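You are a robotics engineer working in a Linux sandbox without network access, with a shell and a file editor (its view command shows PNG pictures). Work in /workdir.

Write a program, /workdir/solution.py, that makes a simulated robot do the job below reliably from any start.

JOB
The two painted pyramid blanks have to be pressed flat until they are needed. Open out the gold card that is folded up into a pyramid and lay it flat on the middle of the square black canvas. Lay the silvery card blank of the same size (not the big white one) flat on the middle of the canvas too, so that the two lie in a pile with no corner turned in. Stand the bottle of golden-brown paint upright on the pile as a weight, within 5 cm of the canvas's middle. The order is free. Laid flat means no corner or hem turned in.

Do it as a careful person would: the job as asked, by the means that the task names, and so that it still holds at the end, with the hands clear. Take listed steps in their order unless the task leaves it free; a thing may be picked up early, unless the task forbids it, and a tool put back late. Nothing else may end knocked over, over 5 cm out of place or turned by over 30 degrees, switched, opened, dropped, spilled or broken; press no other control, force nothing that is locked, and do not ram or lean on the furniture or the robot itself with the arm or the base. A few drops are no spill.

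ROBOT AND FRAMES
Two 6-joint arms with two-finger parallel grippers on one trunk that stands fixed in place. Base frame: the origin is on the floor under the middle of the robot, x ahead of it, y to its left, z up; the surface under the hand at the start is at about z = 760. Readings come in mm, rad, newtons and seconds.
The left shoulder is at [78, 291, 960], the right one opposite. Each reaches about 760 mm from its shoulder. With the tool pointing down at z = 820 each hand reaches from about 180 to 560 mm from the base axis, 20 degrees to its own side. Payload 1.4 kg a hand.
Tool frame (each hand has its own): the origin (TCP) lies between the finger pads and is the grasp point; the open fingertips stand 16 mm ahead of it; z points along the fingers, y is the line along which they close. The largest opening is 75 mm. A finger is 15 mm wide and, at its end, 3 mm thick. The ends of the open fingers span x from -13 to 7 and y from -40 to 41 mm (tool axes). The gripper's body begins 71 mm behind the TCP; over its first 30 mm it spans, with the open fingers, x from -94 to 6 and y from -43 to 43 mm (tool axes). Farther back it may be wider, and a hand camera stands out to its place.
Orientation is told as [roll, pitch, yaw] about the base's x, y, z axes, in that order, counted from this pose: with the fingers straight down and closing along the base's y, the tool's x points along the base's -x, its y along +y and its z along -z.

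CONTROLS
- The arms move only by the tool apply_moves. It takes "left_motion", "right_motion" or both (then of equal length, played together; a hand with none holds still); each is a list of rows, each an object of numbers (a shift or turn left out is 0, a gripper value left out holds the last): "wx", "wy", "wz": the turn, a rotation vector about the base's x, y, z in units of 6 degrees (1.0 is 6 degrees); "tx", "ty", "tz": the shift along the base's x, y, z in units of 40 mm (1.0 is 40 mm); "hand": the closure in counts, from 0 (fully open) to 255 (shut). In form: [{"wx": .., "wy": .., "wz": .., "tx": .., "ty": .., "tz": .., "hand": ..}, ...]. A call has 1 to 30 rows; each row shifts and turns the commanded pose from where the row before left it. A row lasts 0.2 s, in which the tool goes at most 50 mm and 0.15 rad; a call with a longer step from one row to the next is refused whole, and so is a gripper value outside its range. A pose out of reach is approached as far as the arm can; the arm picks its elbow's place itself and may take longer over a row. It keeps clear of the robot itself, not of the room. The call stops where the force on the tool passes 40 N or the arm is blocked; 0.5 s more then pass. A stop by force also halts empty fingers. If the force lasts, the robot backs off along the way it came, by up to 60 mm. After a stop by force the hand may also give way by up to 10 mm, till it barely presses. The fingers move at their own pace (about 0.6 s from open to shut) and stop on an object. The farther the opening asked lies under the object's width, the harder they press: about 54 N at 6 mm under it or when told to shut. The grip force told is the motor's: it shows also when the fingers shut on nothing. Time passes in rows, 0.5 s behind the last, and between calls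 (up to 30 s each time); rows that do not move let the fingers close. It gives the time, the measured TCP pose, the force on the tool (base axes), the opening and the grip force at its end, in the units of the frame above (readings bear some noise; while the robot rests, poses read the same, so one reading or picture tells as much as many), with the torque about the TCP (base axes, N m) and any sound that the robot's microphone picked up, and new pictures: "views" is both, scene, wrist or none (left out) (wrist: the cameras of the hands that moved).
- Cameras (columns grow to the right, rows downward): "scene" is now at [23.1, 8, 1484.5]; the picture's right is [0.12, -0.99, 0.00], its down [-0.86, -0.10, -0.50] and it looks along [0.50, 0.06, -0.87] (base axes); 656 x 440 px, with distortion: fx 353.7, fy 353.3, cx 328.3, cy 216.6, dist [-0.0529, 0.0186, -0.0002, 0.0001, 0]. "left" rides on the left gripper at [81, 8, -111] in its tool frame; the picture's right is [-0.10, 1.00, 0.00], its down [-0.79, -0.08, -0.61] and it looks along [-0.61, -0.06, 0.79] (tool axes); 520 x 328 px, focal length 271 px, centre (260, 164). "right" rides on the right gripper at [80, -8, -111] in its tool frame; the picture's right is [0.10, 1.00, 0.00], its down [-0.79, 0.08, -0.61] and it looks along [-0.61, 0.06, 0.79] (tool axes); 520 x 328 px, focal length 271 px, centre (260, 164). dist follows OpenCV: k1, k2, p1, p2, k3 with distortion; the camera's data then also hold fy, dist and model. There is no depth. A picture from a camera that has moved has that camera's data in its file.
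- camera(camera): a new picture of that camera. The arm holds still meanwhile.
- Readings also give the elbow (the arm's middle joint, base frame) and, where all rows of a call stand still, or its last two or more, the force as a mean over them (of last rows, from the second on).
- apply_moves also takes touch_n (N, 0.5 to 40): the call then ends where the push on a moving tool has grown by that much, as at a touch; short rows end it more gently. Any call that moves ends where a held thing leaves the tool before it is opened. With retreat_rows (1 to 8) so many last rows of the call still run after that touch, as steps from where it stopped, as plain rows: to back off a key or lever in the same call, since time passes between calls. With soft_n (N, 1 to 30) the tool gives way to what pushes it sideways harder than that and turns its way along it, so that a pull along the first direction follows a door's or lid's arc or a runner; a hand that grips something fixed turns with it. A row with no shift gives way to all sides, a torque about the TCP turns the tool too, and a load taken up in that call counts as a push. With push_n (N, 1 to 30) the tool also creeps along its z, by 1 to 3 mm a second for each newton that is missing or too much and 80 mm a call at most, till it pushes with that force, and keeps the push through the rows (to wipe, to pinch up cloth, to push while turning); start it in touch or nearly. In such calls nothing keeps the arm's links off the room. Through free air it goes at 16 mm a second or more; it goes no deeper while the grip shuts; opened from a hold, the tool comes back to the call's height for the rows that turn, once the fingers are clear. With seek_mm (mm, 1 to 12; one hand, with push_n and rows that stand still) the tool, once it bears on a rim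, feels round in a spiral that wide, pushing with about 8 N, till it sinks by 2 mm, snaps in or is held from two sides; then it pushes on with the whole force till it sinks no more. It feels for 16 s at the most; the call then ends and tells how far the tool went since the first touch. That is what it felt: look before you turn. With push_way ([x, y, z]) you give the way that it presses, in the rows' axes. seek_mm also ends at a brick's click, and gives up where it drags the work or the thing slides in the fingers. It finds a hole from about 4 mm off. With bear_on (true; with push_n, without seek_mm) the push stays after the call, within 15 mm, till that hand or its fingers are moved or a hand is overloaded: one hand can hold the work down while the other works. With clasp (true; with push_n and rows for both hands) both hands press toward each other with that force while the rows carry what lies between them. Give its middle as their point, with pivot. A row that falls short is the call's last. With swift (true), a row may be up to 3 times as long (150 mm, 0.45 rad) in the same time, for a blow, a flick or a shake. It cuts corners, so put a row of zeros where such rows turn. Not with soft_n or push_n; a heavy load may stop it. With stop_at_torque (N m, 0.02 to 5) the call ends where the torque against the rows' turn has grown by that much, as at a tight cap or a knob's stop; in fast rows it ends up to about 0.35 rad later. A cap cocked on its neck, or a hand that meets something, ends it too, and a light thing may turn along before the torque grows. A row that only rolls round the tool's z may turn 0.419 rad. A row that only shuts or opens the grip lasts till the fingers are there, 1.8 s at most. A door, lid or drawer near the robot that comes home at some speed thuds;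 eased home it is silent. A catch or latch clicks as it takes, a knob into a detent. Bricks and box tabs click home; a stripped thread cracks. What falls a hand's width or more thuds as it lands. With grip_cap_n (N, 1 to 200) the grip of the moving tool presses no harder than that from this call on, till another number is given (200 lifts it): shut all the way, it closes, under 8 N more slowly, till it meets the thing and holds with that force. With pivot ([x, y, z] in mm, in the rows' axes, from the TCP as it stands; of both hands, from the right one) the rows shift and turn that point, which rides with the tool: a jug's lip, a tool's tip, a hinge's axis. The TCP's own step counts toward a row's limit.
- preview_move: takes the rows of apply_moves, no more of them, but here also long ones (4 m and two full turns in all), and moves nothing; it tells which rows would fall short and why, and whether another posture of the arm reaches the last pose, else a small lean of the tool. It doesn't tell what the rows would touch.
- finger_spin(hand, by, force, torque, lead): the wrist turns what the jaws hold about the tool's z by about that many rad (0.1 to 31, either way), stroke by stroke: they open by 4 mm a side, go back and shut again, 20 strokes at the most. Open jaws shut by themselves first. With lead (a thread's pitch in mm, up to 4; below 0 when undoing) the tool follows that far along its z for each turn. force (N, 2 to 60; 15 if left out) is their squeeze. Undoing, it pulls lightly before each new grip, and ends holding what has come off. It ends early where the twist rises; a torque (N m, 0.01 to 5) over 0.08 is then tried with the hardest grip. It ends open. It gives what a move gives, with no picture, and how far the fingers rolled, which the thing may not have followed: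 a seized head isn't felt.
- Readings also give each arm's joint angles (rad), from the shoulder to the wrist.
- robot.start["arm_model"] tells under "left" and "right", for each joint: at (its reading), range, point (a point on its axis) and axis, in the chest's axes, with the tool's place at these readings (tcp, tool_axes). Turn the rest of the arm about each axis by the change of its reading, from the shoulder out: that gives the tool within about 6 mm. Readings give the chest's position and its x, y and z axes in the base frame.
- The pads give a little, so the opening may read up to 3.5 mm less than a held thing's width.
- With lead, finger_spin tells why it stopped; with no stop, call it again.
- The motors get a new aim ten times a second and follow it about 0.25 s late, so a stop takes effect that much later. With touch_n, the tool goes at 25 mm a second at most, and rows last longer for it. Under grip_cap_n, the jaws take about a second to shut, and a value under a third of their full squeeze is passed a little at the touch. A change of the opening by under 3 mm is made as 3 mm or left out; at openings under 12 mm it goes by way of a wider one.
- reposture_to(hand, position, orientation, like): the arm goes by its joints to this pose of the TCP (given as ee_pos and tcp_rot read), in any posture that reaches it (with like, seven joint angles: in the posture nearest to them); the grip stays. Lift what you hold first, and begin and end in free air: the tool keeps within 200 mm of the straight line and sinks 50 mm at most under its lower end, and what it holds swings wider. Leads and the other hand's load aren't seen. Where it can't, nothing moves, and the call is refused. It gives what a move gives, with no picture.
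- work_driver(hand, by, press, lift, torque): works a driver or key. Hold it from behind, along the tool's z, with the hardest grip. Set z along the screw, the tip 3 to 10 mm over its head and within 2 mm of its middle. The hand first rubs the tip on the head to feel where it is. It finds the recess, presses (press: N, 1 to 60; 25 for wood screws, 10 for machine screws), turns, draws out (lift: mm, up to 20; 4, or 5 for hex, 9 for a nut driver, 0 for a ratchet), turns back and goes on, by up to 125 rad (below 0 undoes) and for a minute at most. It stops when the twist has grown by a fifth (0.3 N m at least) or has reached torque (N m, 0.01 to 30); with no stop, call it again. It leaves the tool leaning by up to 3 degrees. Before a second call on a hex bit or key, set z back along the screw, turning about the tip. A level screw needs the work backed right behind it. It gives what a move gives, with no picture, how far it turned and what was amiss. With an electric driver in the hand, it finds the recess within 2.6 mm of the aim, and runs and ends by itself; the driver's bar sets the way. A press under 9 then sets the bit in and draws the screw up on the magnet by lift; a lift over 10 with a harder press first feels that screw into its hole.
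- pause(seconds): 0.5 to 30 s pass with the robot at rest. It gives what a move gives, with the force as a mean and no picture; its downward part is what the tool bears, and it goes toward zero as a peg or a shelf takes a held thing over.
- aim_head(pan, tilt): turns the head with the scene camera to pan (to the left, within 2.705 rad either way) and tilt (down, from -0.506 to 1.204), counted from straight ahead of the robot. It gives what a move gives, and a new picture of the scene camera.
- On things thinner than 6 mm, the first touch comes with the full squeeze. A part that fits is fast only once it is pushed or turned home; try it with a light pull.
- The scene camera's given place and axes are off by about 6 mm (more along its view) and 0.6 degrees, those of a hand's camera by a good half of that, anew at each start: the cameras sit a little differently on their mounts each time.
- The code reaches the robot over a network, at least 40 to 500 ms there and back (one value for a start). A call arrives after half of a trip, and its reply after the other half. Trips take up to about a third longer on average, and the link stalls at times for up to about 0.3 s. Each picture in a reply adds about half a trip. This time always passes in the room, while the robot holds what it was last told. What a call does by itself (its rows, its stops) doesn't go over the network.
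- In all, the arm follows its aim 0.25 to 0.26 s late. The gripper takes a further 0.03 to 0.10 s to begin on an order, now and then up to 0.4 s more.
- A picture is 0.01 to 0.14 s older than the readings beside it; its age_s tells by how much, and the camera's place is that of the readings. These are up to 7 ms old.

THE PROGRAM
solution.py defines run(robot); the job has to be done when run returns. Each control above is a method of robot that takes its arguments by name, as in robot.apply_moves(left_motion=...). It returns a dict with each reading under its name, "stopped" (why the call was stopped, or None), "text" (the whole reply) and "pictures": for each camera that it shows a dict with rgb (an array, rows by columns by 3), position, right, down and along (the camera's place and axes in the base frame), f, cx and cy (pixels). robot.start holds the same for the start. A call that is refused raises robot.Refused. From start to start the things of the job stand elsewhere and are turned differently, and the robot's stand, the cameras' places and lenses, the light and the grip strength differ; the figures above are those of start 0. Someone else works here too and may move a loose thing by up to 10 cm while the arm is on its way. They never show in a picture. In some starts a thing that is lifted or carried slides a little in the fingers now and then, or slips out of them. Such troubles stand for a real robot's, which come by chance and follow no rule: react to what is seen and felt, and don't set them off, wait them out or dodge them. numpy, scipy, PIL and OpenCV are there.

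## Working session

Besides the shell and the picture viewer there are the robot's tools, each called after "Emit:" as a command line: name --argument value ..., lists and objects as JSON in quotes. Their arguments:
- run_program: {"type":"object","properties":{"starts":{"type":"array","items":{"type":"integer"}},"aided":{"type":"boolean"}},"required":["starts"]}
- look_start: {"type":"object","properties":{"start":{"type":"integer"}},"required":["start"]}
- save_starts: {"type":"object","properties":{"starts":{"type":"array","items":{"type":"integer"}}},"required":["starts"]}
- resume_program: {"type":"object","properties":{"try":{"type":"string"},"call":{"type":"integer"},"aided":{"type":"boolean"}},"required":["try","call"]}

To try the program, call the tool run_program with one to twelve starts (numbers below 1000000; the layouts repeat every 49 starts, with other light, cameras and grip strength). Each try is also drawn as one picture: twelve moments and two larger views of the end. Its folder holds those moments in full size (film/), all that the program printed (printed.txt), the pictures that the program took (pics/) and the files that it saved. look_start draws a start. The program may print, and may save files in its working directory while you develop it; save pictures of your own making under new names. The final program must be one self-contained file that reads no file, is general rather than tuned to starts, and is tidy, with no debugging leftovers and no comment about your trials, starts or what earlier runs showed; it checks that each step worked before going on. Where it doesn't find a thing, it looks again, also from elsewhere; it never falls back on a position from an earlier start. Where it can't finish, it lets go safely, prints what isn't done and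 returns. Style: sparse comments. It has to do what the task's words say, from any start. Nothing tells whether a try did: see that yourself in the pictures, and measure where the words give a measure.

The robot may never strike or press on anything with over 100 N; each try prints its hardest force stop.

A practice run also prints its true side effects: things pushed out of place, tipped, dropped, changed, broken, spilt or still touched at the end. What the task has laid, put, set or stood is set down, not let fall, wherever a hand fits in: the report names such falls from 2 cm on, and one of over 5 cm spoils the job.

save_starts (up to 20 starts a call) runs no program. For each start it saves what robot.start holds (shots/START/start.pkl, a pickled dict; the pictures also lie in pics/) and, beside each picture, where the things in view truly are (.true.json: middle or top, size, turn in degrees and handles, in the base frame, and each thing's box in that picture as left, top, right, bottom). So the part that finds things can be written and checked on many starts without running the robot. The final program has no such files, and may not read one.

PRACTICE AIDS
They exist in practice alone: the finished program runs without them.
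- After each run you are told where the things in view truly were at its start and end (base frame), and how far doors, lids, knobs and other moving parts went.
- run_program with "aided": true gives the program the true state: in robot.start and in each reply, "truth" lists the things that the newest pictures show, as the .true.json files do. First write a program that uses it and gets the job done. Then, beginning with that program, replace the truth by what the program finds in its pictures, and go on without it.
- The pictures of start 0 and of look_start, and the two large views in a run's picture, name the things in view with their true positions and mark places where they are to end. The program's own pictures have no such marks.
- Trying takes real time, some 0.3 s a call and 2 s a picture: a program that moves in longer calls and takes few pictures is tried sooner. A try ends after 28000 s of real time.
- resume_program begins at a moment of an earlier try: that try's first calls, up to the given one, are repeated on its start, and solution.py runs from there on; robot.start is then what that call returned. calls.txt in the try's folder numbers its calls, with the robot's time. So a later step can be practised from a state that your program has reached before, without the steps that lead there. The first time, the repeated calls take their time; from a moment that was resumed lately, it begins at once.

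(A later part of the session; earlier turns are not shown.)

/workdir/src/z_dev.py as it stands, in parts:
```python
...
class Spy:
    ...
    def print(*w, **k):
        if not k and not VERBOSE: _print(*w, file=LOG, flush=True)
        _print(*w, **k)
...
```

Emit:
run_program --starts '[97,66,60,80,87]' --aided true

```text
start 97: the program ran to its end; ended at 185 s after 104 calls; force stops 0; side effects: none; picture: runs/024_start97/film.png
truly, at the start (base frame, mm): folded gold pyramid middle [625.0, 260.0, 792.0], its own corners [[532.0, 179.0, 767.0], [539.0, 172.0, 767.0], [747.0, 227.0, 762.0], [599.0, 384.0, 762.0]], 73% lying open; middle of the canvas top [447.0, -100.0, 775.0], turned -15.0 degrees; top silver blank middle [590.0, 220.0, 764.0], its own corners [[759.0, 194.0, 764.0], [649.0, 381.0, 761.0], [461.0, 268.0, 767.0], [565.0, 82.0, 766.0]], 100% lying open; gold paint bottle middle [736.0, -203.0, 807.0], turned 180.0 degrees; black canvas panel middle [447.0, -100.0, 768.0], turned -15.0 degrees; big white pyramid blank middle [303.0, 353.0, 761.0], its own corners [[93.0, 367.0, 762.0], [231.0, 138.0, 761.0], [474.0, 313.0, 764.0], [320.0, 525.0, 765.0]], 100% lying open
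truly, at the end (base frame, mm): folded gold pyramid middle [454.0, -63.0, 777.0], its own corners [[286.0, -76.0, 780.0], [437.0, -231.0, 778.0], [591.0, -80.0, 781.0], [440.0, 74.0, 782.0]], 100% lying open; middle of the canvas top [447.0, -100.0, 775.0], turned -15.0 degrees; top silver blank middle [421.0, -108.0, 777.0], its own corners [[580.0, -171.0, 777.0], [515.0, 36.0, 776.0], [306.0, -32.0, 779.0], [366.0, -237.0, 781.0]], 100% lying open; gold paint bottle middle [436.0, -79.0, 824.0], turned -129.0 degrees; big white pyramid blank middle [303.0, 353.0, 761.0], its own corners [[93.0, 367.0, 762.0], [231.0, 138.0, 761.0], [474.0, 313.0, 764.0], [320.0, 525.0, 765.0]], 100% lying open; dish of white glue middle [64.0, 523.0, 774.0], turned 135.0 degrees
truly, parts that move: dial turns from 0 (shut) to 355 (open) degrees: 0 at the start, 0 to 0 on the way, 0 at the end
Trying again: the bottle is not where it was

start 66: the program ran to its end; ended at 192 s after 119 calls; force stops 0; side effects: none; picture: runs/024_start66/film.png
truly, at the start (base frame, mm): folded gold pyramid middle [726.0, 192.0, 792.0], its own corners [[603.0, 200.0, 767.0], [603.0, 191.0, 767.0], [789.0, 82.0, 762.0], [795.0, 298.0, 762.0]], 73% lying open; middle of the canvas top [386.0, 182.0, 775.0], turned -95.0 degrees; top silver blank middle [672.0, 189.0, 764.0], its own corners [[774.0, 51.0, 764.0], [828.0, 260.0, 761.0], [615.0, 314.0, 767.0], [558.0, 109.0, 766.0]], 100% lying open; gold paint bottle middle [478.0, -40.0, 807.0], turned -58.0 degrees; gold paint cap middle [478.0, -40.0, 849.0], turned -58.0 degrees; black canvas panel middle [386.0, 182.0, 768.0], turned -95.0 degrees; dial middle [290.0, -420.0, 808.0], turned to 0.0 degrees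 (shut 0.0, open 355.0); big white pyramid blank middle [564.0, 486.0, 761.0], its own corners [[425.0, 644.0, 762.0], [361.0, 384.0, 761.0], [656.0, 336.0, 764.0], [698.0, 595.0, 765.0]], 100% lying open; kitchen timer middle [290.0, -420.0, 777.0], turned 100.0 degrees
truly, at the end (base frame, mm): folded gold pyramid middle [397.0, 205.0, 778.0], its own corners [[229.0, 205.0, 780.0], [368.0, 39.0, 779.0], [532.0, 179.0, 781.0], [393.0, 343.0, 783.0]], 100% lying open; middle of the canvas top [386.0, 182.0, 775.0], turned -95.0 degrees; top silver blank middle [367.0, 170.0, 777.0], its own corners [[533.0, 125.0, 777.0], [444.0, 323.0, 777.0], [245.0, 231.0, 779.0], [328.0, 35.0, 780.0]], 100% lying open; gold paint bottle middle [387.0, 177.0, 824.0], turned -32.0 degrees; small spray bottle middle [310.0, -570.0, 872.0], turned 110.0 degrees; dial middle [290.0, -420.0, 808.0], turned to 0.0 degrees (shut 0.0, open 355.0); kitchen timer middle [290.0, -420.0, 777.0], turned 100.0 degrees; brush rinsing jar middle [450.0, -450.0, 807.0], turned 90.0 degrees; gold paint cap middle [387.0, 177.0, 866.0], turned -32.0 degrees; sponge middle [550.0, -560.0, 775.0]; big white pyramid blank middle [564.0, 486.0, 761.0], its own corners [[425.0, 644.0, 762.0], [361.0, 384.0, 761.0], [656.0, 336.0, 764.0], [698.0, 595.0, 765.0]], 100% lying open; black canvas panel middle [386.0, 182.0, 768.0], turned -95.0 degrees
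truly, parts that move: dial turns from 0 (shut) to 355 (open) degrees: 0 at the start, 0 to 0 on the way, 0 at the end

start 60: the program ran to its end; ended at 209 s after 95 calls; force stops 0; side effects: none; picture: runs/024_start60/film.png
truly, at the start (base frame, mm): folded gold pyramid middle [555.0, 331.0, 792.0], its own corners [[461.0, 250.0, 767.0], [468.0, 243.0, 767.0], [676.0, 298.0, 762.0], [528.0, 454.0, 762.0]], 73% lying open; middle of the canvas top [474.0, -112.0, 775.0], turned 130.0 degrees; top silver blank middle [519.0, 291.0, 764.0], its own corners [[688.0, 265.0, 764.0], [579.0, 451.0, 761.0], [390.0, 339.0, 767.0], [494.0, 153.0, 766.0]], 100% lying open; gold paint bottle middle [672.0, -29.0, 807.0], turned 47.0 degrees; black canvas panel middle [474.0, -112.0, 768.0], turned 130.0 degrees; big white pyramid blank middle [232.0, 424.0, 761.0], its own corners [[23.0, 438.0, 762.0], [160.0, 208.0, 761.0], [403.0, 383.0, 764.0], [249.0, 596.0, 765.0]], 100% lying open; gold paint cap middle [672.0, -29.0, 849.0], turned 47.0 degrees
truly, at the end (base frame, mm): folded gold pyramid middle [489.0, -73.0, 777.0], its own corners [[326.0, -116.0, 781.0], [503.0, -241.0, 779.0], [627.0, -65.0, 781.0], [452.0, 59.0, 783.0]], 100% lying open; top silver blank middle [437.0, -140.0, 777.0], its own corners [[600.0, -194.0, 778.0], [523.0, 8.0, 776.0], [318.0, -72.0, 779.0], [390.0, -272.0, 781.0]], 100% lying open; gold paint bottle middle [473.0, -105.0, 824.0], turned 49.0 degrees; big white pyramid blank middle [232.0, 424.0, 761.0], its own corners [[23.0, 438.0, 762.0], [160.0, 208.0, 761.0], [403.0, 383.0, 764.0], [249.0, 596.0, 765.0]], 100% lying open; dish of white glue middle [-7.0, 594.0, 774.0], turned 135.0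 degrees
truly, parts that move: dial turns from 0 (shut) to 355 (open) degrees: 0 at the start, 0 to 0 on the way, 0 at the end

start 80: the program ran to its end; ended at 194 s after 102 calls; force stops 0; side effects: none; picture: runs/024_start80/film.png
truly, at the start (base frame, mm): folded gold pyramid middle [676.0, 92.0, 792.0], its own corners [[553.0, 100.0, 767.0], [553.0, 91.0, 767.0], [739.0, -18.0, 762.0], [745.0, 198.0, 762.0]], 73% lying open; middle of the canvas top [276.0, 74.0, 775.0], turned 77.0 degrees; top silver blank middle [622.0, 89.0, 764.0], its own corners [[724.0, -49.0, 764.0], [778.0, 160.0, 761.0], [565.0, 213.0, 767.0], [508.0, 9.0, 766.0]], 100% lying open; gold paint bottle middle [410.0, -191.0, 807.0], turned 68.0 degrees; gold paint cap middle [410.0, -191.0, 849.0], turned 68.0 degrees; black canvas panel middle [276.0, 74.0, 768.0], turned 77.0 degrees; big white pyramid blank middle [514.0, 386.0, 761.0], its own corners [[376.0, 544.0, 762.0], [311.0, 284.0, 761.0], [606.0, 236.0, 764.0], [648.0, 495.0, 765.0]], 100% lying open
truly, at the end (base frame, mm): folded gold pyramid middle [375.0, 114.0, 783.0], its own corners [[217.0, 161.0, 778.0], [292.0, -28.0, 778.0], [494.0, 46.0, 773.0], [415.0, 246.0, 777.0]], 100% lying open; middle of the canvas top [279.0, 50.0, 775.0], turned 79.0 degrees; top silver blank middle [237.0, 17.0, 777.0], its own corners [[381.0, 110.0, 777.0], [176.0, 177.0, 777.0], [109.0, -32.0, 779.0], [310.0, -102.0, 779.0]], 100% lying open; gold paint bottle middle [461.0, -282.0, 807.0], turned 52.0 degrees; dial middle [240.0, -520.0, 808.0], turned to 0.0 degrees (shut 0.0, open 355.0); small spray bottle trigger middle [270.0, -699.0, 940.0], turned to -0.0 degrees (shut 0.0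, open 20.0); kitchen timer middle [240.0, -520.0, 777.0], turned 100.0 degrees; small spray bottle middle [260.0, -670.0, 872.0], turned 110.0 degrees; brush rinsing jar middle [400.0, -550.0, 807.0], turned 90.0 degrees; big white pyramid blank middle [452.0, 419.0, 761.0], its own corners [[495.0, 624.0, 762.0], [249.0, 521.0, 761.0], [387.0, 256.0, 764.0], [619.0, 377.0, 765.0]], 100% lying open; gold paint cap middle [461.0, -282.0, 849.0], turned 52.0 degrees; dish of white glue middle [465.0, 675.0, 774.0], turned 90.0 degrees
truly, parts that move: dial turns from 0 (shut) to 355 (open) degrees: 0 at the start, 0 to 0 on the way, 0 at the end; small spray bottle trigger turns from 0 (shut) to 20 (open) degrees: -0 at the start, -0 to -0 on the way, -0 at the end
Trying again: not found: canvas, silver card

start 87: the program ran to its end; ended at 150 s after 87 calls; force stops 0; side effects: none; picture: runs/024_start87/film.png
truly, at the start (base frame, mm): folded gold pyramid middle [726.0, 142.0, 792.0], its own corners [[603.0, 150.0, 767.0], [603.0, 141.0, 767.0], [789.0, 32.0, 762.0], [795.0, 248.0, 762.0]], 73% lying open; middle of the canvas top [355.0, -23.0, 775.0], turned -129.0 degrees; top silver blank middle [672.0, 139.0, 764.0], its own corners [[774.0, 1.0, 764.0], [828.0, 210.0, 761.0], [615.0, 264.0, 767.0], [558.0, 59.0, 766.0]], 100% lying open; gold paint bottle middle [622.0, -122.0, 807.0], turned -72.0 degrees; black canvas panel middle [355.0, -23.0, 768.0], turned -129.0 degrees; gold paint cap middle [622.0, -122.0, 849.0], turned -72.0 degrees; dial middle [290.0, -470.0, 808.0], turned to 0.0 degrees (shut 0.0, open 355.0); kitchen timer middle [290.0, -470.0, 777.0], turned 100.0 degrees; brush rinsing jar middle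 [450.0, -500.0, 807.0], turned 90.0 degrees; dish of gold paint middle [590.0, -380.0, 774.0], turned 90.0 degrees
truly, at the end (base frame, mm): folded gold pyramid middle [372.0, 15.0, 777.0], its own corners [[210.0, -29.0, 780.0], [388.0, -152.0, 778.0], [509.0, 25.0, 782.0], [332.0, 147.0, 782.0]], 100% lying open; middle of the canvas top [355.0, -23.0, 775.0], turned -129.0 degrees; top silver blank middle [338.0, -49.0, 777.0], its own corners [[509.0, -50.0, 777.0], [373.0, 119.0, 777.0], [204.0, -20.0, 779.0], [333.0, -189.0, 781.0]], 100% lying open; gold paint bottle middle [348.0, -9.0, 824.0], turned -45.0 degrees; small spray bottle trigger middle [321.0, -649.0, 940.0], turned to -0.0 degrees (shut 0.0, open 20.0); dial middle [290.0, -470.0, 808.0], turned to 0.0 degrees (shut 0.0, open 355.0); small spray bottle middle [310.0, -620.0, 872.0], turned 110.0 degrees; kitchen timer middle [290.0, -470.0, 777.0], turned 100.0 degrees; brush rinsing jar middle [450.0, -500.0, 807.0], turned 90.0 degrees; big white pyramid blank middle [564.0, 436.0, 761.0], its own corners [[425.0, 594.0, 762.0], [361.0, 334.0, 761.0], [656.0, 286.0, 764.0], [698.0, 545.0, 765.0]], 100% lying open; sponge middle [550.0, -610.0, 775.0]; dish of gold paint middle [590.0, -380.0, 774.0], turned 90.0 degrees
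truly, parts that move: dial turns from 0 (shut) to 355 (open) degrees: 0 at the start, 0 to 0 on the way, 0 at the end; small spray bottle trigger turns from 0 (shut) to 20 (open) degrees: -0 at the start, -0 to -0 on the way, -0 at the end
```

```bash
cd /workdir; cat > tools/brief.py <<'E'
import sys,glob,re
# compact per-run summary
for d in sorted(glob.glob('/workdir/runs/'+sys.argv[1]+'*')):
    L=open(d+'/log.txt').read().split('\n');o=[]
    for l in L:
        if l.startswith('room'): o.append(re.sub(r'\s+',' ',l.split('{')[0]).replace('.',''))
        elif l.startswith('miss ahead'): w=l.split();o.append(f'm{float(w[2]):.0f},{float(w[4]):.0f}'+('' if w[5]=='True' else '?'))
        elif l.startswith(('creep','grip','cap ','aside','carried')): o.append(l)
        elif l.startswith('gold shift'): o.append('G'+l.split()[-1])
        elif l.startswith('bottle tilt'): o.append('B'+re.sub(r'\s+',' ',l.split('miss')[1]).replace('. ',' ').replace('.]',']').strip())
        elif 'STOP' in l: o.append(l.strip()[:90])
        elif l.startswith(('Trying','Not')): o.append('!!'+l)
    T=[l for l in L if 'TRUE' in l] or [l for l in L if 'LOOK' in l]
    print('==',d.split('/')[-1],' | '.join(o)[:int(sys.argv[2]) if len(sys.argv)>2 else 900]);print('  END',T[-1].strip()[:170])
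E
python tools/brief.py 024
```

```text
== 024_start60 room [0 0 0] az 57 bottle gap 92 [75 75 75 75 73 73]  | m14,-2 | creep 2/0.3/9 3/0.7/7 3/0.5/7 4/0.7/9 | grip 1.5 | carried 1.5 | G0.34 | G0.54 | G0.4 | B[ 1 1 32] 0.54 | B[ 2 1 26] 0.84 | B[ 0 1 -1] 0.6 | cap 35.4
  END TRUE can [ 474 -112] sil [-15 -21] az 21 top 21 open 1.0 gold [ 3 21] az -125 top 23 open 1.0 bot [-1  7] z 16.0 tilt 1
== 024_start66 room [30 0 0] az 37 bottle gap -25 [30 17 20 26 53 71]  | aside to [ 525. -165.  760.] | B[-18 1 60] 0.65 | B[ 4 -1 15] 0.76 | B[-2 -1 -0] 0.78 | cap 36.0 | room [30 0 0] az 38 bottle gap 67 [30 18 19 27 51 70]  | m11,1 | m18,-6 | creep 2/0.1/11 1/0.4/7 2/0.2/7 1/0.4/8 1/0.4/10 | grip 1.7 | carried 1.7 | G0.57 | G0.32 | B[-16 8 59] 0.63 | B[ 4 -1 18] 0.8 | B[-2 -0 -2] 0.77 | cap 36.0
  END TRUE can [386 182] sil [ 3 -4] az 24 top 20 open 1.0 gold [-6  9] az -140 top 23 open 1.0 bot [ 1 -5] z 17.0 tilt 0
== 024_start80 room [0 0 0] az 34 bottle gap -44 [ 31 33 33 46 76 113]  | aside to [ 465. -285.  760.] | B[-1 2 53] 0.6 | B[ 4 -1 16] 0.82 | B[-2 -1 2] 0.84 | cap 35.6 | room [0 0 0] az 34 bottle gap 34 [ 31 26 27 46 78 119]  | m28,-10 | m17,-7 | creep 1/0.2/8 1/0.5/7 1/0.5/8 1/0.3/8 0/0.6/8 | grip 1.4 | carried 1.4 | G0.63 | G0.64 | !!Trying again: not found: canvas, silver card
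  END TRUE can [279  50] sil [-34 -11] az 72 top 20 open 1.0 gold [79 57] az -158 top 42 open 1.0 bot [ 182 -332] z 0.0 tilt 0
== 024_start87 room [20 10 0] az 35 bottle gap 35 [30 39 48 60 71 85]  | m14,-3 | creep 1/-0.3/9 1/-0.2/11 1/-0.1/7 0/-0.1/13 | grip 1.5 | carried 1.5 | G0.6 | G0.35 | B[10 5 36] 0.62 | B[-3 2 28] 0.77 | B[-2 -0 -1] 0.76 | cap 36.0
  END TRUE can [355 -23] sil [  1 -12] az 39 top 21 open 1.0 gold [ 5 20] az -125 top 22 open 1.0 bot [-7 14] z 16.0 tilt 1
== 024_start97 room [ 0 10 0] az 57 bottle gap 172 [75 68 63 58 55 56]  | m14,-6 | creep 0/0.0/9 1/0.2/9 2/0.4/9 2/0.4/9 | grip 1.0 | carried 1.0 | G0.5 | G0.26 | !!Trying again: the bottle is not where it was | G0.44 | B[-6 -6 32] 0.46 | B[ 3 -4 25] 0.57 | B[-1 -1 2] 0.5 | cap 36.4
  END TRUE can [ 447 -100] sil [-4 -2] az 18 top 21 open 1.0 gold [-9 21] az -136 top 22 open 1.0 bot [-11  21] z 17.0 tilt 0
```

```bash
cd /workdir; ls; wc -l src/*.py
```

```text
__pycache__
build.py
dev.py
exp1.py
lib0.py
pics
runs
shots
solution.py
src
src_v1
start0
tools
view
  197 src/a_motion.py
   90 src/b_view.py
  230 src/c_find.py
  135 src/d_plan.py
  374 src/e_job.py
   54 src/z_dev.py
 1080 total
```

```bash
cd /workdir; cat src/a_motion.py src/b_view.py
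```

```text
from functools import cached_property

import cv2
import numpy as np
from scipy.optimize import least_squares  #dev
from scipy.spatial.transform import Rotation

UP = np.array([0.0, 0.0, 1.0])
TOOL_DOWN = np.diag([-1.0, 1.0, -1.0])
JOINTS = [0, 1, 3, 4, 5, 6]
FRICTION_LAG = np.array([4, 15, 8, 6, 6, 5]) / 1000
SHUT = 255


class Trouble(Exception):
    """A step cannot be done."""


def rot(vector):
    return Rotation.from_rotvec(vector).as_matrix()


def rotvec(matrix):
    return Rotation.from_matrix(matrix).as_rotvec()


def rot_z(degrees):
    return rot(np.multiply.outer(np.radians(degrees), UP))


def heading(degrees):
    return rot_z(degrees)[:, 0]


def azimuth(vector):
    return np.degrees(np.arctan2(vector[1], vector[0]))


def wrap(degrees, period=360.0):
    return (degrees + period / 2) % period - period / 2


def at_height(point, z):
    return np.array([point[0], point[1], z], float)


def flat_distance(a, b):
    return float(np.hypot(a[0] - b[0], a[1] - b[1]))


def tool(az, tilt, roll=0.0):
    """Fingers leaning by tilt towards az; roll +90 puts the camera on their left."""
    return rot_z(az) @ rot([0, -np.radians(tilt), 0]) @ TOOL_DOWN @ rot_z(roll)


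def counts(opening):
    return int(round(SHUT * (1 - opening / 75)))


class Arm:
    """One arm's kinematics, and the pose that it was last told."""

    def __init__(self, start, side):
        model = start["arm_model"][side]
        origin, axes = np.array(start["chest position"]), np.array(start["chest axes"])
        self.side = side
        self.zero = np.array(model["at"])[JOINTS]
        self.limits = np.array(model["range"])[JOINTS]
        self.points = np.array(model["point"])[JOINTS] @ axes + origin
        self.axes = np.array(model["axis"])[JOINTS] @ axes
        self.axes /= np.linalg.norm(self.axes, axis=1)[:, None]
        self.tcp = np.array(model["tcp"]) @ axes + origin
        self.frame = Rotation.from_matrix((np.array(model["tool_axes"]) @ axes).T).as_matrix()
        self.sync(start)

    def chain(self, q):
        turns = rot(self.axes * (np.asarray(q) - self.zero)[:, None])
        R, shift, points, axes = np.eye(3), np.zeros(3), [], []
        for point, axis, turn in zip(self.points, self.axes, turns):
            points.append(R @ point + shift)
            axes.append(R @ axis)
            shift = shift + R @ (point - turn @ point)
            R = R @ turn
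        return R @ self.tcp + shift, R @ self.frame, np.array(points), np.array(axes)

    def pose(self, q=None):
        return self.chain(self.q if q is None else q)[:2]

    def track(self, p, R, q, margin=0.04):
        """Joint angles for the pose, found from q on, and what they miss it by."""
        for _ in range(40):
            now, frame, points, axes = self.chain(q)
            error = np.r_[p - now, 200 * rotvec(R @ frame.T)]
            if np.linalg.norm(error) < 0.1:
                break
            jac = np.r_[np.cross(axes, now - points).T, 200 * axes.T]
            step = np.linalg.solve(jac.T @ jac + 50 * np.eye(6), jac.T @ error)
            step *= min(1, 0.5 / max(abs(step).max(), 1e-9))
            before, q = q, np.clip(q + step, self.limits[:, 0] + margin, self.limits[:, 1] - margin)
            if abs(q - before).max() < 1e-4:
                break
        return q, np.linalg.norm(error)

    def solve(self, p, R):
        """Joint angles for the pose, or None."""
        swing = -np.radians(self.bearing(p - 150 * R[:, 2]))
        for roll in (0.0, 1.5, -1.5):
            q, miss = self.track(p, R, np.array([swing, 0.6, 1.5, 0.5, 1.57, roll]))
            if miss < 1:
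                return q
        return None

    def bearing(self, point):
        return azimuth(point - self.points[0])

    def measured(self, reply):
        angles = Rotation.from_euler("xyz", reply[self.side + "_tcp_rot"])
        return np.array(reply[self.side + "_ee_pos"]), angles.as_matrix() @ TOOL_DOWN

    def sync(self, reply):
        self.told = self.measured(reply)
        self.q = self.track(*self.told, np.array(reply[self.side + "_joint angles"])[JOINTS], 0)[0]
        self.lead = np.zeros(6)

    def line(self, p, R=None, step=30.0, q=None):
        """Joint angles along a straight move, or None where it leaves the reach."""
        q = self.q if q is None else q
        p0, R0 = self.pose(q)
        turn = np.zeros(3) if R is None else rotvec(R @ R0.T)
        count = int(max(np.linalg.norm(p - p0) / step, np.linalg.norm(turn) / min(0.1, step / 200))) + 1
        path = []
        for share in np.arange(1, count + 1) / count:
            q, miss = self.track(p0 + share * (p - p0), rot(share * turn) @ R0, q)
            if miss > 2:
                return None
            path.append(q)
        return path

    def swing(self, goal, q=None):
        """Joint angles along a move by the joints."""
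        q = self.q if q is None else q
        fine = [q + s * (goal - q) for s in np.linspace(0, 1, 13)]
        poses = [self.pose(each) for each in fine]
        rows = max(max(np.linalg.norm(b[0] - a[0]) / 36, np.linalg.norm(rotvec(b[1] @ a[1].T)) / 0.11)
                   for a, b in zip(poses, poses[1:]))
        count = int(12 * rows) + 1
        return [q + (i + 1) / count * (goal - q) for i in range(count)]

    def row(self, q):
        """The next row, leading each joint by the lag that its friction causes."""
        self.lead = np.clip(self.lead + 4 * (q - self.q), -FRICTION_LAG, FRICTION_LAG)
        self.q = q
        p, R = self.pose(q + self.lead)
        values = np.r_[(p - self.told[0]) / 40, np.degrees(rotvec(R @ self.told[1].T)) / 6]
        self.told = p, R
        return dict(zip(("tx", "ty", "tz", "wx", "wy", "wz"), map(float, values)))


class Body:
    """Plays joint paths on the robot and keeps its latest reply."""

    def __init__(self, robot):
        self.robot, self.reply = robot, robot.start
        self.left, self.right = Arm(robot.start, "left"), Arm(robot.start, "right")

    def play(self, paths, hand=None, rest=0, views=None, **options):
        """True if the paths were played to their ends."""
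        if any(path is None for path in paths.values()):
            raise Trouble("a pose is out of reach")
        length = max(map(len, paths.values())) + rest
        for first in range(0, length, 30):
            call = dict(options)
            for arm, path in paths.items():
                rows = [arm.row(path[min(i, len(path) - 1)]) for i in range(first, min(first + 30, length))]
                if hand is not None:
                    rows[0]["hand"] = hand
                call[arm.side + "_motion"] = rows
            if views and first + 30 >= length:
                call["views"] = views
            self.reply = self.robot.apply_moves(**call)
            if self.reply["stopped"] or "out of reach" in self.reply["text"]:
                self.left.sync(self.reply)
                self.right.sync(self.reply)
                return False
        return True

    def slide(self, arm, p, R=None, step=30.0, **options):
        return self.play({arm: arm.line(p, R, step)}, **options)

    def shift(self, arm, by, step=30.0, **options):
        return self.slide(arm, arm.pose()[0] + by, None, step, **options)

    def grip(self, arm, hand, rest=3, **options):
        return self.play({arm: [arm.q]}, hand, rest, **options)

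    def opening(self, arm):
        return self.reply[arm.side + "_opening"]
from a_motion import *


class View:
    """A picture with its camera."""

    def __init__(self, picture, shift=(0, 0, 0)):
        self.rgb = picture["rgb"].astype(np.float32)
        self.origin = np.array(picture["position"], float) + shift
        self.axes = np.array([picture["right"], picture["down"], picture["along"]], float)
        self.focal = np.array([picture["f"], picture.get("fy", picture["f"])])
        self.centre = np.array([picture["cx"], picture["cy"]]) - 0.5
        self.k1, self.k2 = picture.get("dist", (0, 0))[:2]

    def bulge(self, xy):
        r2 = np.minimum((xy ** 2).sum(-1, keepdims=True), 2)
        return 1 + r2 * (self.k1 + r2 * self.k2)

    def project(self, points):
        local = (points - self.origin) @ self.axes.T
        xy = local[..., :2] / np.maximum(local[..., 2:], 1)
        return xy * self.bulge(xy) * self.focal + self.centre

    def ray(self, pixels):
        seen = xy = (np.asarray(pixels, float) - self.centre) / self.focal
        for _ in range(5):
            xy = seen / self.bulge(xy)
        return xy @ self.axes[:2] + self.axes[2]

    def hit(self, pixels, z):
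        ray = self.ray(pixels)
        return self.origin + ray * (z - self.origin[2]) / ray[..., 2:]

    def channel(self, weights, blur=0.7):
        return cv2.GaussianBlur(self.rgb @ np.float32(weights), (0, 0), blur)


RED, GREEN, BLUE = np.eye(3)


def sample(image, pixels):
    flat = np.float32(pixels).reshape(-1, 2)
    padded = np.resize(flat, (-(-len(flat) // 1024), 1024, 2))
    values = cv2.remap(image, padded, None, cv2.INTER_LINEAR, borderMode=cv2.BORDER_REPLICATE)
    return values.reshape(-1, *image.shape[2:])[:len(flat)].reshape(pixels.shape[:-1] + image.shape[2:])


def grid(*axes):
    return np.stack(np.meshgrid(*axes, indexing="ij"), -1).reshape(-1, len(axes))


def find_corner(view, corner, diagonal):
    """Pixel of a light card's square corner near where it is expected, or None."""
    light = view.channel(GREEN)
    pixel = view.project(corner)
    edges = [view.project(corner + 50 * heading(diagonal + turn)) - pixel for turn in (45, -45)]
    angles = [np.arctan2(e[1], e[0]) for e in edges]
    inward = np.sign(np.sin(angles[1] - angles[0]))
    steps = np.linspace(4, 44, 11)[:, None]
    for reach, pitch, gap, fan in ((75, 2.5, 2.5, 13), (3, 0.5, 1.2, 41)):
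        spots = pixel + grid(*[np.arange(-reach, reach + pitch, pitch)] * 2)
        scores = []
        for angle, side in zip(angles, (inward, -inward)):
            turned = angle + np.linspace(-0.3, 0.3, fan)
            along = np.stack([np.cos(turned), np.sin(turned)], -1)[:, None]
            across = side * gap * along[..., ::-1] * [-1, 1]
            points = spots[:, None, None] + steps * along
            step = sample(light, points + across) - sample(light, points - across)
            scores.append(np.tanh(step / 70).mean(-1).max(-1))
        best = np.argmax(scores[0] + scores[1])
        pixel = spots[best]
    return pixel if min(scores[0][best], scores[1][best]) > 0.2 else None


def find_fingertip(view, tip, knuckle):
    """Pixel of the dark fingertip near where it is expected, or None."""
    red = view.channel(RED)
    (u, v), root = np.round(view.project(tip)).astype(int), np.round(view.project(knuckle)).astype(int)
    left, top = u - 40, v - 22
    window = red[top:root[1] + 10, left:u + 30]
    dark, ground = np.percentile(window[-20:], 15), np.percentile(window[:10], 20)
    if ground < dark + 50:
        return None
    _, labels = cv2.connectedComponents(np.uint8(window < 0.6 * dark + 0.4 * ground))
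    finger = np.bincount(labels[-20:].ravel(), minlength=2)[1:].argmax() + 1
    rows, columns = np.nonzero(labels == finger)
    if len(rows) < 100:
        return None
    pixel = np.array([left + columns[rows <= rows.min() + 3].mean(), top + rows.min()])
    return pixel if np.linalg.norm(pixel - (u, v)) < 20 else None
```

```bash
cd /workdir; cat src/c_find.py
```

```text
from b_view import *

TABLE_Z = 760.0
CANVAS_Z = 776.0
CANVAS_HALF = 135.0
CARD_HALF = 108.0
CREASE = CARD_HALF * np.sqrt(2)
PYRAMID_HEIGHT = 88.0
BOTTLE_RADIUS = 32.0
CAP = ((18.5, 80, 18.5, 99),)
BOTTLE = ((BOTTLE_RADIUS, 0, BOTTLE_RADIUS, 55), (BOTTLE_RADIUS, 55, 23, 74)) + CAP
TABLE_AREA = grid(np.arange(200, 900, 6.0), np.arange(-520, 520, 6.0))
MATCH = []  #dev


def spokes(poses, degrees, radius, z):
    """Points round each pose's (x, y) at the given angles."""
    turn = np.radians(degrees)
    x, y = poses[:, :1] + radius * np.cos(turn), poses[:, 1:2] + radius * np.sin(turn)
    return np.stack(np.broadcast_arrays(x, y, z), -1)


def blank_shape(poses, base):
    """A blank's three faces; a pose is x, y, the way to its notch and the height of its apex."""
    height = np.clip(poses[:, 3:], 0, PYRAMID_HEIGHT)
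    radius = np.sqrt(CREASE ** 2 - height ** 2)
    spread = 2 * np.degrees(np.arcsin(CARD_HALF / radius))
    corners = spokes(poses, poses[:, 2:3] + 180 + spread * [-1.5, -0.5, 0.5, 1.5], radius, base)
    apex = np.c_[poses[:, :2], base + height][:, None].repeat(3, 1)
    return np.stack([apex, corners[:, :3], corners[:, 1:]], 2)


def canvas_shape(poses):
    rim = poses[:, 2:3] + [45, 135, 225, 315]
    return np.stack([spokes(poses, rim, CANVAS_HALF * np.sqrt(2), z) for z in (TABLE_Z, CANVAS_Z)], 1)


def bottle_shape(poses, eye, parts=BOTTLE):
    """Round parts (radius and height of foot and top) as seen from the eye; a pose is the middle of the bottle's foot."""
    away = np.degrees(np.arctan2(poses[:, 1:2] - eye[1], poses[:, :1] - eye[0]))
    rim = away + np.r_[np.linspace(-100, 100, 8), np.linspace(100, 260, 6)]
    halves = [np.repeat([part[2:], part[:2]], (8, 6), 0).T for part in parts]
    return np.stack([spokes(poses, rim, radius, poses[:, 2:] + z) for radius, z in halves], 1)


def sides(faces):
    """Sides of convex pixel polygons, with their outward normals and lengths."""
    along = np.roll(faces, -1, 2) - faces
    length = np.linalg.norm(along, axis=-1, keepdims=True) + 1e-6
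    normal = along[..., ::-1] * np.float32([1, -1]) / length
    return along, normal * np.sign((normal * faces * length).sum((2, 3), keepdims=True)), length


def covered(pixels, faces):
    normal = sides(faces)[1]
    depth = normal.reshape(len(faces), -1, 2) @ pixels.swapaxes(1, 2) - (normal * faces).sum(-1).reshape(len(faces), -1, 1)
    return (depth.reshape(*faces.shape[:3], -1) < 0).all(2).any(1)


def outline_match(view, image, faces, gap, hidden=None):
    """How clearly some layer of the image is lighter inside the shapes' outlines than outside, from -1 to 1."""
    faces = np.float32(view.project(faces))
    along, normal, length = (part[:, :, :, None] for part in sides(faces))
    count = max(2, int((16 if gap > 2 else 32) / faces.shape[2]))
    points = faces[:, :, :, None] + along * np.float32(np.arange(count) + 0.5)[:, None] / count
    inner, outer = ((points + way * gap * normal).reshape(len(faces), -1, 2) for way in (-1, 1))
    weight = length.repeat(count, 3).reshape(len(faces), -1) * ~covered(outer, faces)
    whole = weight.sum(1)
    if hidden is not None:
        hidden = np.float32(view.project(hidden))[None].repeat(len(faces), 0)
        weight = weight * ~(covered(outer, hidden) | covered(inner, hidden))
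    step = np.tanh(np.atleast_3d(sample(image, inner) - sample(image, outer)).max(-1))
    return ((step * weight).sum(1) + 0.3 * (whole - weight.sum(1))) / whole


def best_fit(match, poses, jitter, least=-np.inf, gaps=(6, 5, 4, 3, 2.5, 2, 1.5, 1.5)):
    """Refines the most promising poses; gives the best, or None if it matches too little."""
    random = np.random.default_rng(0)
    for i, gap in enumerate(gaps):
        scores = np.concatenate([match(part, gap) for part in np.array_split(poses, len(poses) // 1000 + 1)])
        order = np.argsort(-scores)
        kept = poses[order[:max(10, 200 >> i)]]
        trials = kept.repeat(1000 // len(kept), 0)
        poses = np.r_[kept, trials + random.normal(size=trials.shape) * jitter * 0.68 ** i]
    MATCH.append(scores.max())  #dev
    return kept[0] if scores.max() > least else None


def scatter(view, likely, z, near, reach, count, *ranges):
    """Random poses whose middles show where the picture is likely, within reach of near if that is given."""
    spots = TABLE_AREA if near is None else near[:2] + grid(*[np.linspace(-reach, reach, 31)] * 2)
    good = sample(np.float32(likely), view.project(np.c_[spots, np.full(len(spots), z)])) > 0.5
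    spots = spots[good] if good.any() else spots
    random = np.random.default_rng(1)
    return np.column_stack([spots[random.integers(len(spots), size=count)]]
                           + [random.uniform(low, high, count) for low, high in ranges])


def find_canvas(view, near=None):
    """The canvas's x, y and turn, or None."""
    dark = -view.channel(RED) / 60
    poses = scatter(view, cv2.dilate(dark, np.ones((91, 91))) > -1.7, CANVAS_Z, near, 110, 30000, (0, 90))
    return best_fit(lambda p, gap: outline_match(view, dark, canvas_shape(p), gap), poses, (6, 6, 3), 0.35)


def goldness(view):
    return np.minimum(view.channel(GREEN - BLUE, 1.0), np.maximum(view.channel(GREEN - 0.6 * RED, 1.0), 0)) / 18


def find_gold(view, base, near=None):
    """The gold blank's pose, or None."""
    gold = goldness(view)
    poses = scatter(view, gold > 0.5, base + 50, near, 120, 30000, (0, 360), (10, 110))
    pose = best_fit(lambda p, gap: outline_match(view, gold, blank_shape(p, base), gap), poses, (6, 6, 4, 6), 0.3)
    if pose is None:
        return None
    pose[3] = np.clip(pose[3], 0, PYRAMID_HEIGHT)
    if pose[3] > PYRAMID_HEIGHT - 2:
        pose[2] = max(pose[2] + np.array([0, 120, 240]), key=lambda az: seam_darkness(view, pose, az, base))
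    return pose


def seam_darkness(view, pose, az, base):
    """How much darker than both its sides the pyramid's ridge towards az is."""
    shares = np.linspace(0.2, 0.8, 12)[:, None, None]
    ridge = at_height(pose, base + pose[3]) + shares * (125 * heading(az) - pose[3] * UP)
    light = sample(view.channel(GREEN), view.project(ridge + np.linspace(-14, 14, 15)[:, None] * heading(az + 90)))
    return np.median(np.minimum(light[:, :4].max(1), light[:, -4:].max(1)) - light[:, 4:-4].min(1))


def find_silver(view, base, gold, near):
    """The silver blank's pose, or None."""
    light, hidden = view.channel(GREEN) / 50, blank_shape(gold[None], base)[0]
    poses = scatter(view, view.channel(GREEN - 0.6 * RED) > 0, base, near, 130, 25000, (0, 360), (0, 0))
    return best_fit(lambda p, gap: outline_match(view, light, blank_shape(p, base), gap, hidden),
                    poses, (6, 6, 3, 0), 0.5)


def bottleness(view):
    """The bottle is darker than the cards and dishes, and less red than the table."""
    return np.dstack([view.channel(-RED), view.channel(GREEN - RED)]) / 50


def find_bottle(view, base, near=None):
    """The middle of the foot of the upright bottle with a black cap and golden-brown paint, or None."""
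    image, colours = bottleness(view), cv2.GaussianBlur(view.rgb, (0, 0), 1.2)

    def match(poses, gap):
        cap, paint = (sample(colours, view.project(poses + z * UP)) for z in (92, 48))
        flaws = np.clip(cap[:, 0] / 60 - 1, 0, 1) + np.clip(4 * paint[:, 2] / (paint[:, 1] + 5) - 2.8, 0, 1)
        return outline_match(view, image, bottle_shape(poses, view.origin), gap) - flaws / 2

    poses = scatter(view, view.channel(RED) < 80, base + 92, near, 40, 15000, (base, base))
    return best_fit(match, poses, (4, 4, 0), 0.6, (4, 3, 2.5, 2, 1.5, 1.5))


def seen_shift(view, image, faces, pivot, least):
    """How far the pivot of a shape shows from where it is expected in a hand's picture, or None."""
    def match(moves, gap):
        turned = (faces - pivot).reshape(-1, 3) @ rot(np.radians(moves[:, 3:])).swapaxes(1, 2)
        moved = (turned + pivot + moves[:, None, :3]).reshape(-1, *faces.shape)
        return outline_match(view, image, moved, gap) - 0.05 * ((moves / spread) ** 2).mean(1)

    spread = np.array([20, 20, 10, 3, 3, 4])
    moves = np.random.default_rng(2).normal(size=(15000, 6)) * spread
    move = best_fit(match, moves, (6, 6, 5, 2, 2, 2), least, (14, 11, 8, 6, 5, 4, 3, 2.5, 2))
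    return None if move is None else move[:3]


def find_bottle_close(view, foot, parts, spread):
    """The middle of the bottle's foot, judged by these parts of it in a hand's picture, or None."""
    image = -np.log(view.channel(RED) + 15) / 0.7 if parts is CAP else bottleness(view)
    poses = foot + np.random.default_rng(4).normal(size=(10000, 3)) * spread
    return best_fit(lambda p, gap: outline_match(view, image, bottle_shape(p, view.origin, parts), gap),
                    poses, (4, 4, 4), 0.45, (10, 7, 5, 3, 2, 1.5, 1.2, 1.2))


class Scene:
    """What a picture of the head's camera shows; a thing that is not found is None."""

    def __init__(self, picture, canvas=None):
        self.view = view = View(picture)
        self.canvas, self.gold, self.silver = find_canvas(view, canvas), find_gold(view, TABLE_Z + 3), None
        self.bottle = find_bottle(view, TABLE_Z)
        if self.canvas is None or self.gold is None:
            return
        self.middle = at_height(self.canvas, CANVAS_Z)
        self.base = self.surface(self.gold) + 3
        if self.base > CANVAS_Z:
            self.gold = find_gold(view, self.base, self.gold)
        if self.gold is not None:
            self.silver = find_silver(view, self.base, self.gold, self.gold)
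        if self.bottle is not None and self.surface(self.bottle) > TABLE_Z:
            self.bottle = find_bottle(view, CANVAS_Z + 2, self.bottle)

    def missing(self):
        things = {"canvas": self.canvas, "gold card": self.gold, "silver card": self.silver, "bottle": self.bottle}
        return [name for name, pose in things.items() if pose is None]

    def on_canvas(self, points):
        """How far inside the canvas's rim the points lie; negative outside."""
        local = (points[..., :2] - self.canvas[:2]) @ rot_z(self.canvas[2])[:2, :2]
        return CANVAS_HALF - abs(local).max(-1)

    def surface(self, point):
        return CANVAS_Z if self.on_canvas(point) > 0 else TABLE_Z

    def on_silver(self, x, y):
        """A point of the silver blank, with x towards its notch."""
        point = at_height(self.silver, 0) + rot_z(self.silver[2]) @ [x, y, 0]
        return at_height(point, self.surface(point) + 1)

    @cached_property
    def free_map(self):
        view = self.view
        busy = np.zeros(view.rgb.shape[:2], np.uint8)
        for weights in (GREEN, RED / 2):
            busy |= cv2.morphologyEx(view.channel(weights, 1.0), cv2.MORPH_GRADIENT, np.ones((3, 3))) > 22
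        for faces in (canvas_shape(self.canvas[None]), bottle_shape(self.bottle[None], view.origin),
                      blank_shape(np.array([self.gold, self.silver]), self.base)):
            for face in np.int32(view.project(faces).round()).reshape(-1, faces.shape[2], 2):
                cv2.fillConvexPoly(busy, face, 0)
                cv2.polylines(busy, [face], True, 0, 11)
        spots = grid(np.arange(0, 1100, 5.0), np.arange(-800, 800, 5.0), [TABLE_Z]).reshape(220, 320, 3)
        taken = (sample(np.float32(busy), view.project(spots)) > 0.5) & (spots[..., 0] > 250)
        return 5 * cv2.distanceTransform(np.uint8(~taken), cv2.DIST_L2, 5)

    def free_space(self, points):
        """Distance over the table to the nearest thing that is no part of the job."""
        return sample(self.free_map, (points[..., 1::-1] + [800, 0]) / 5)
```

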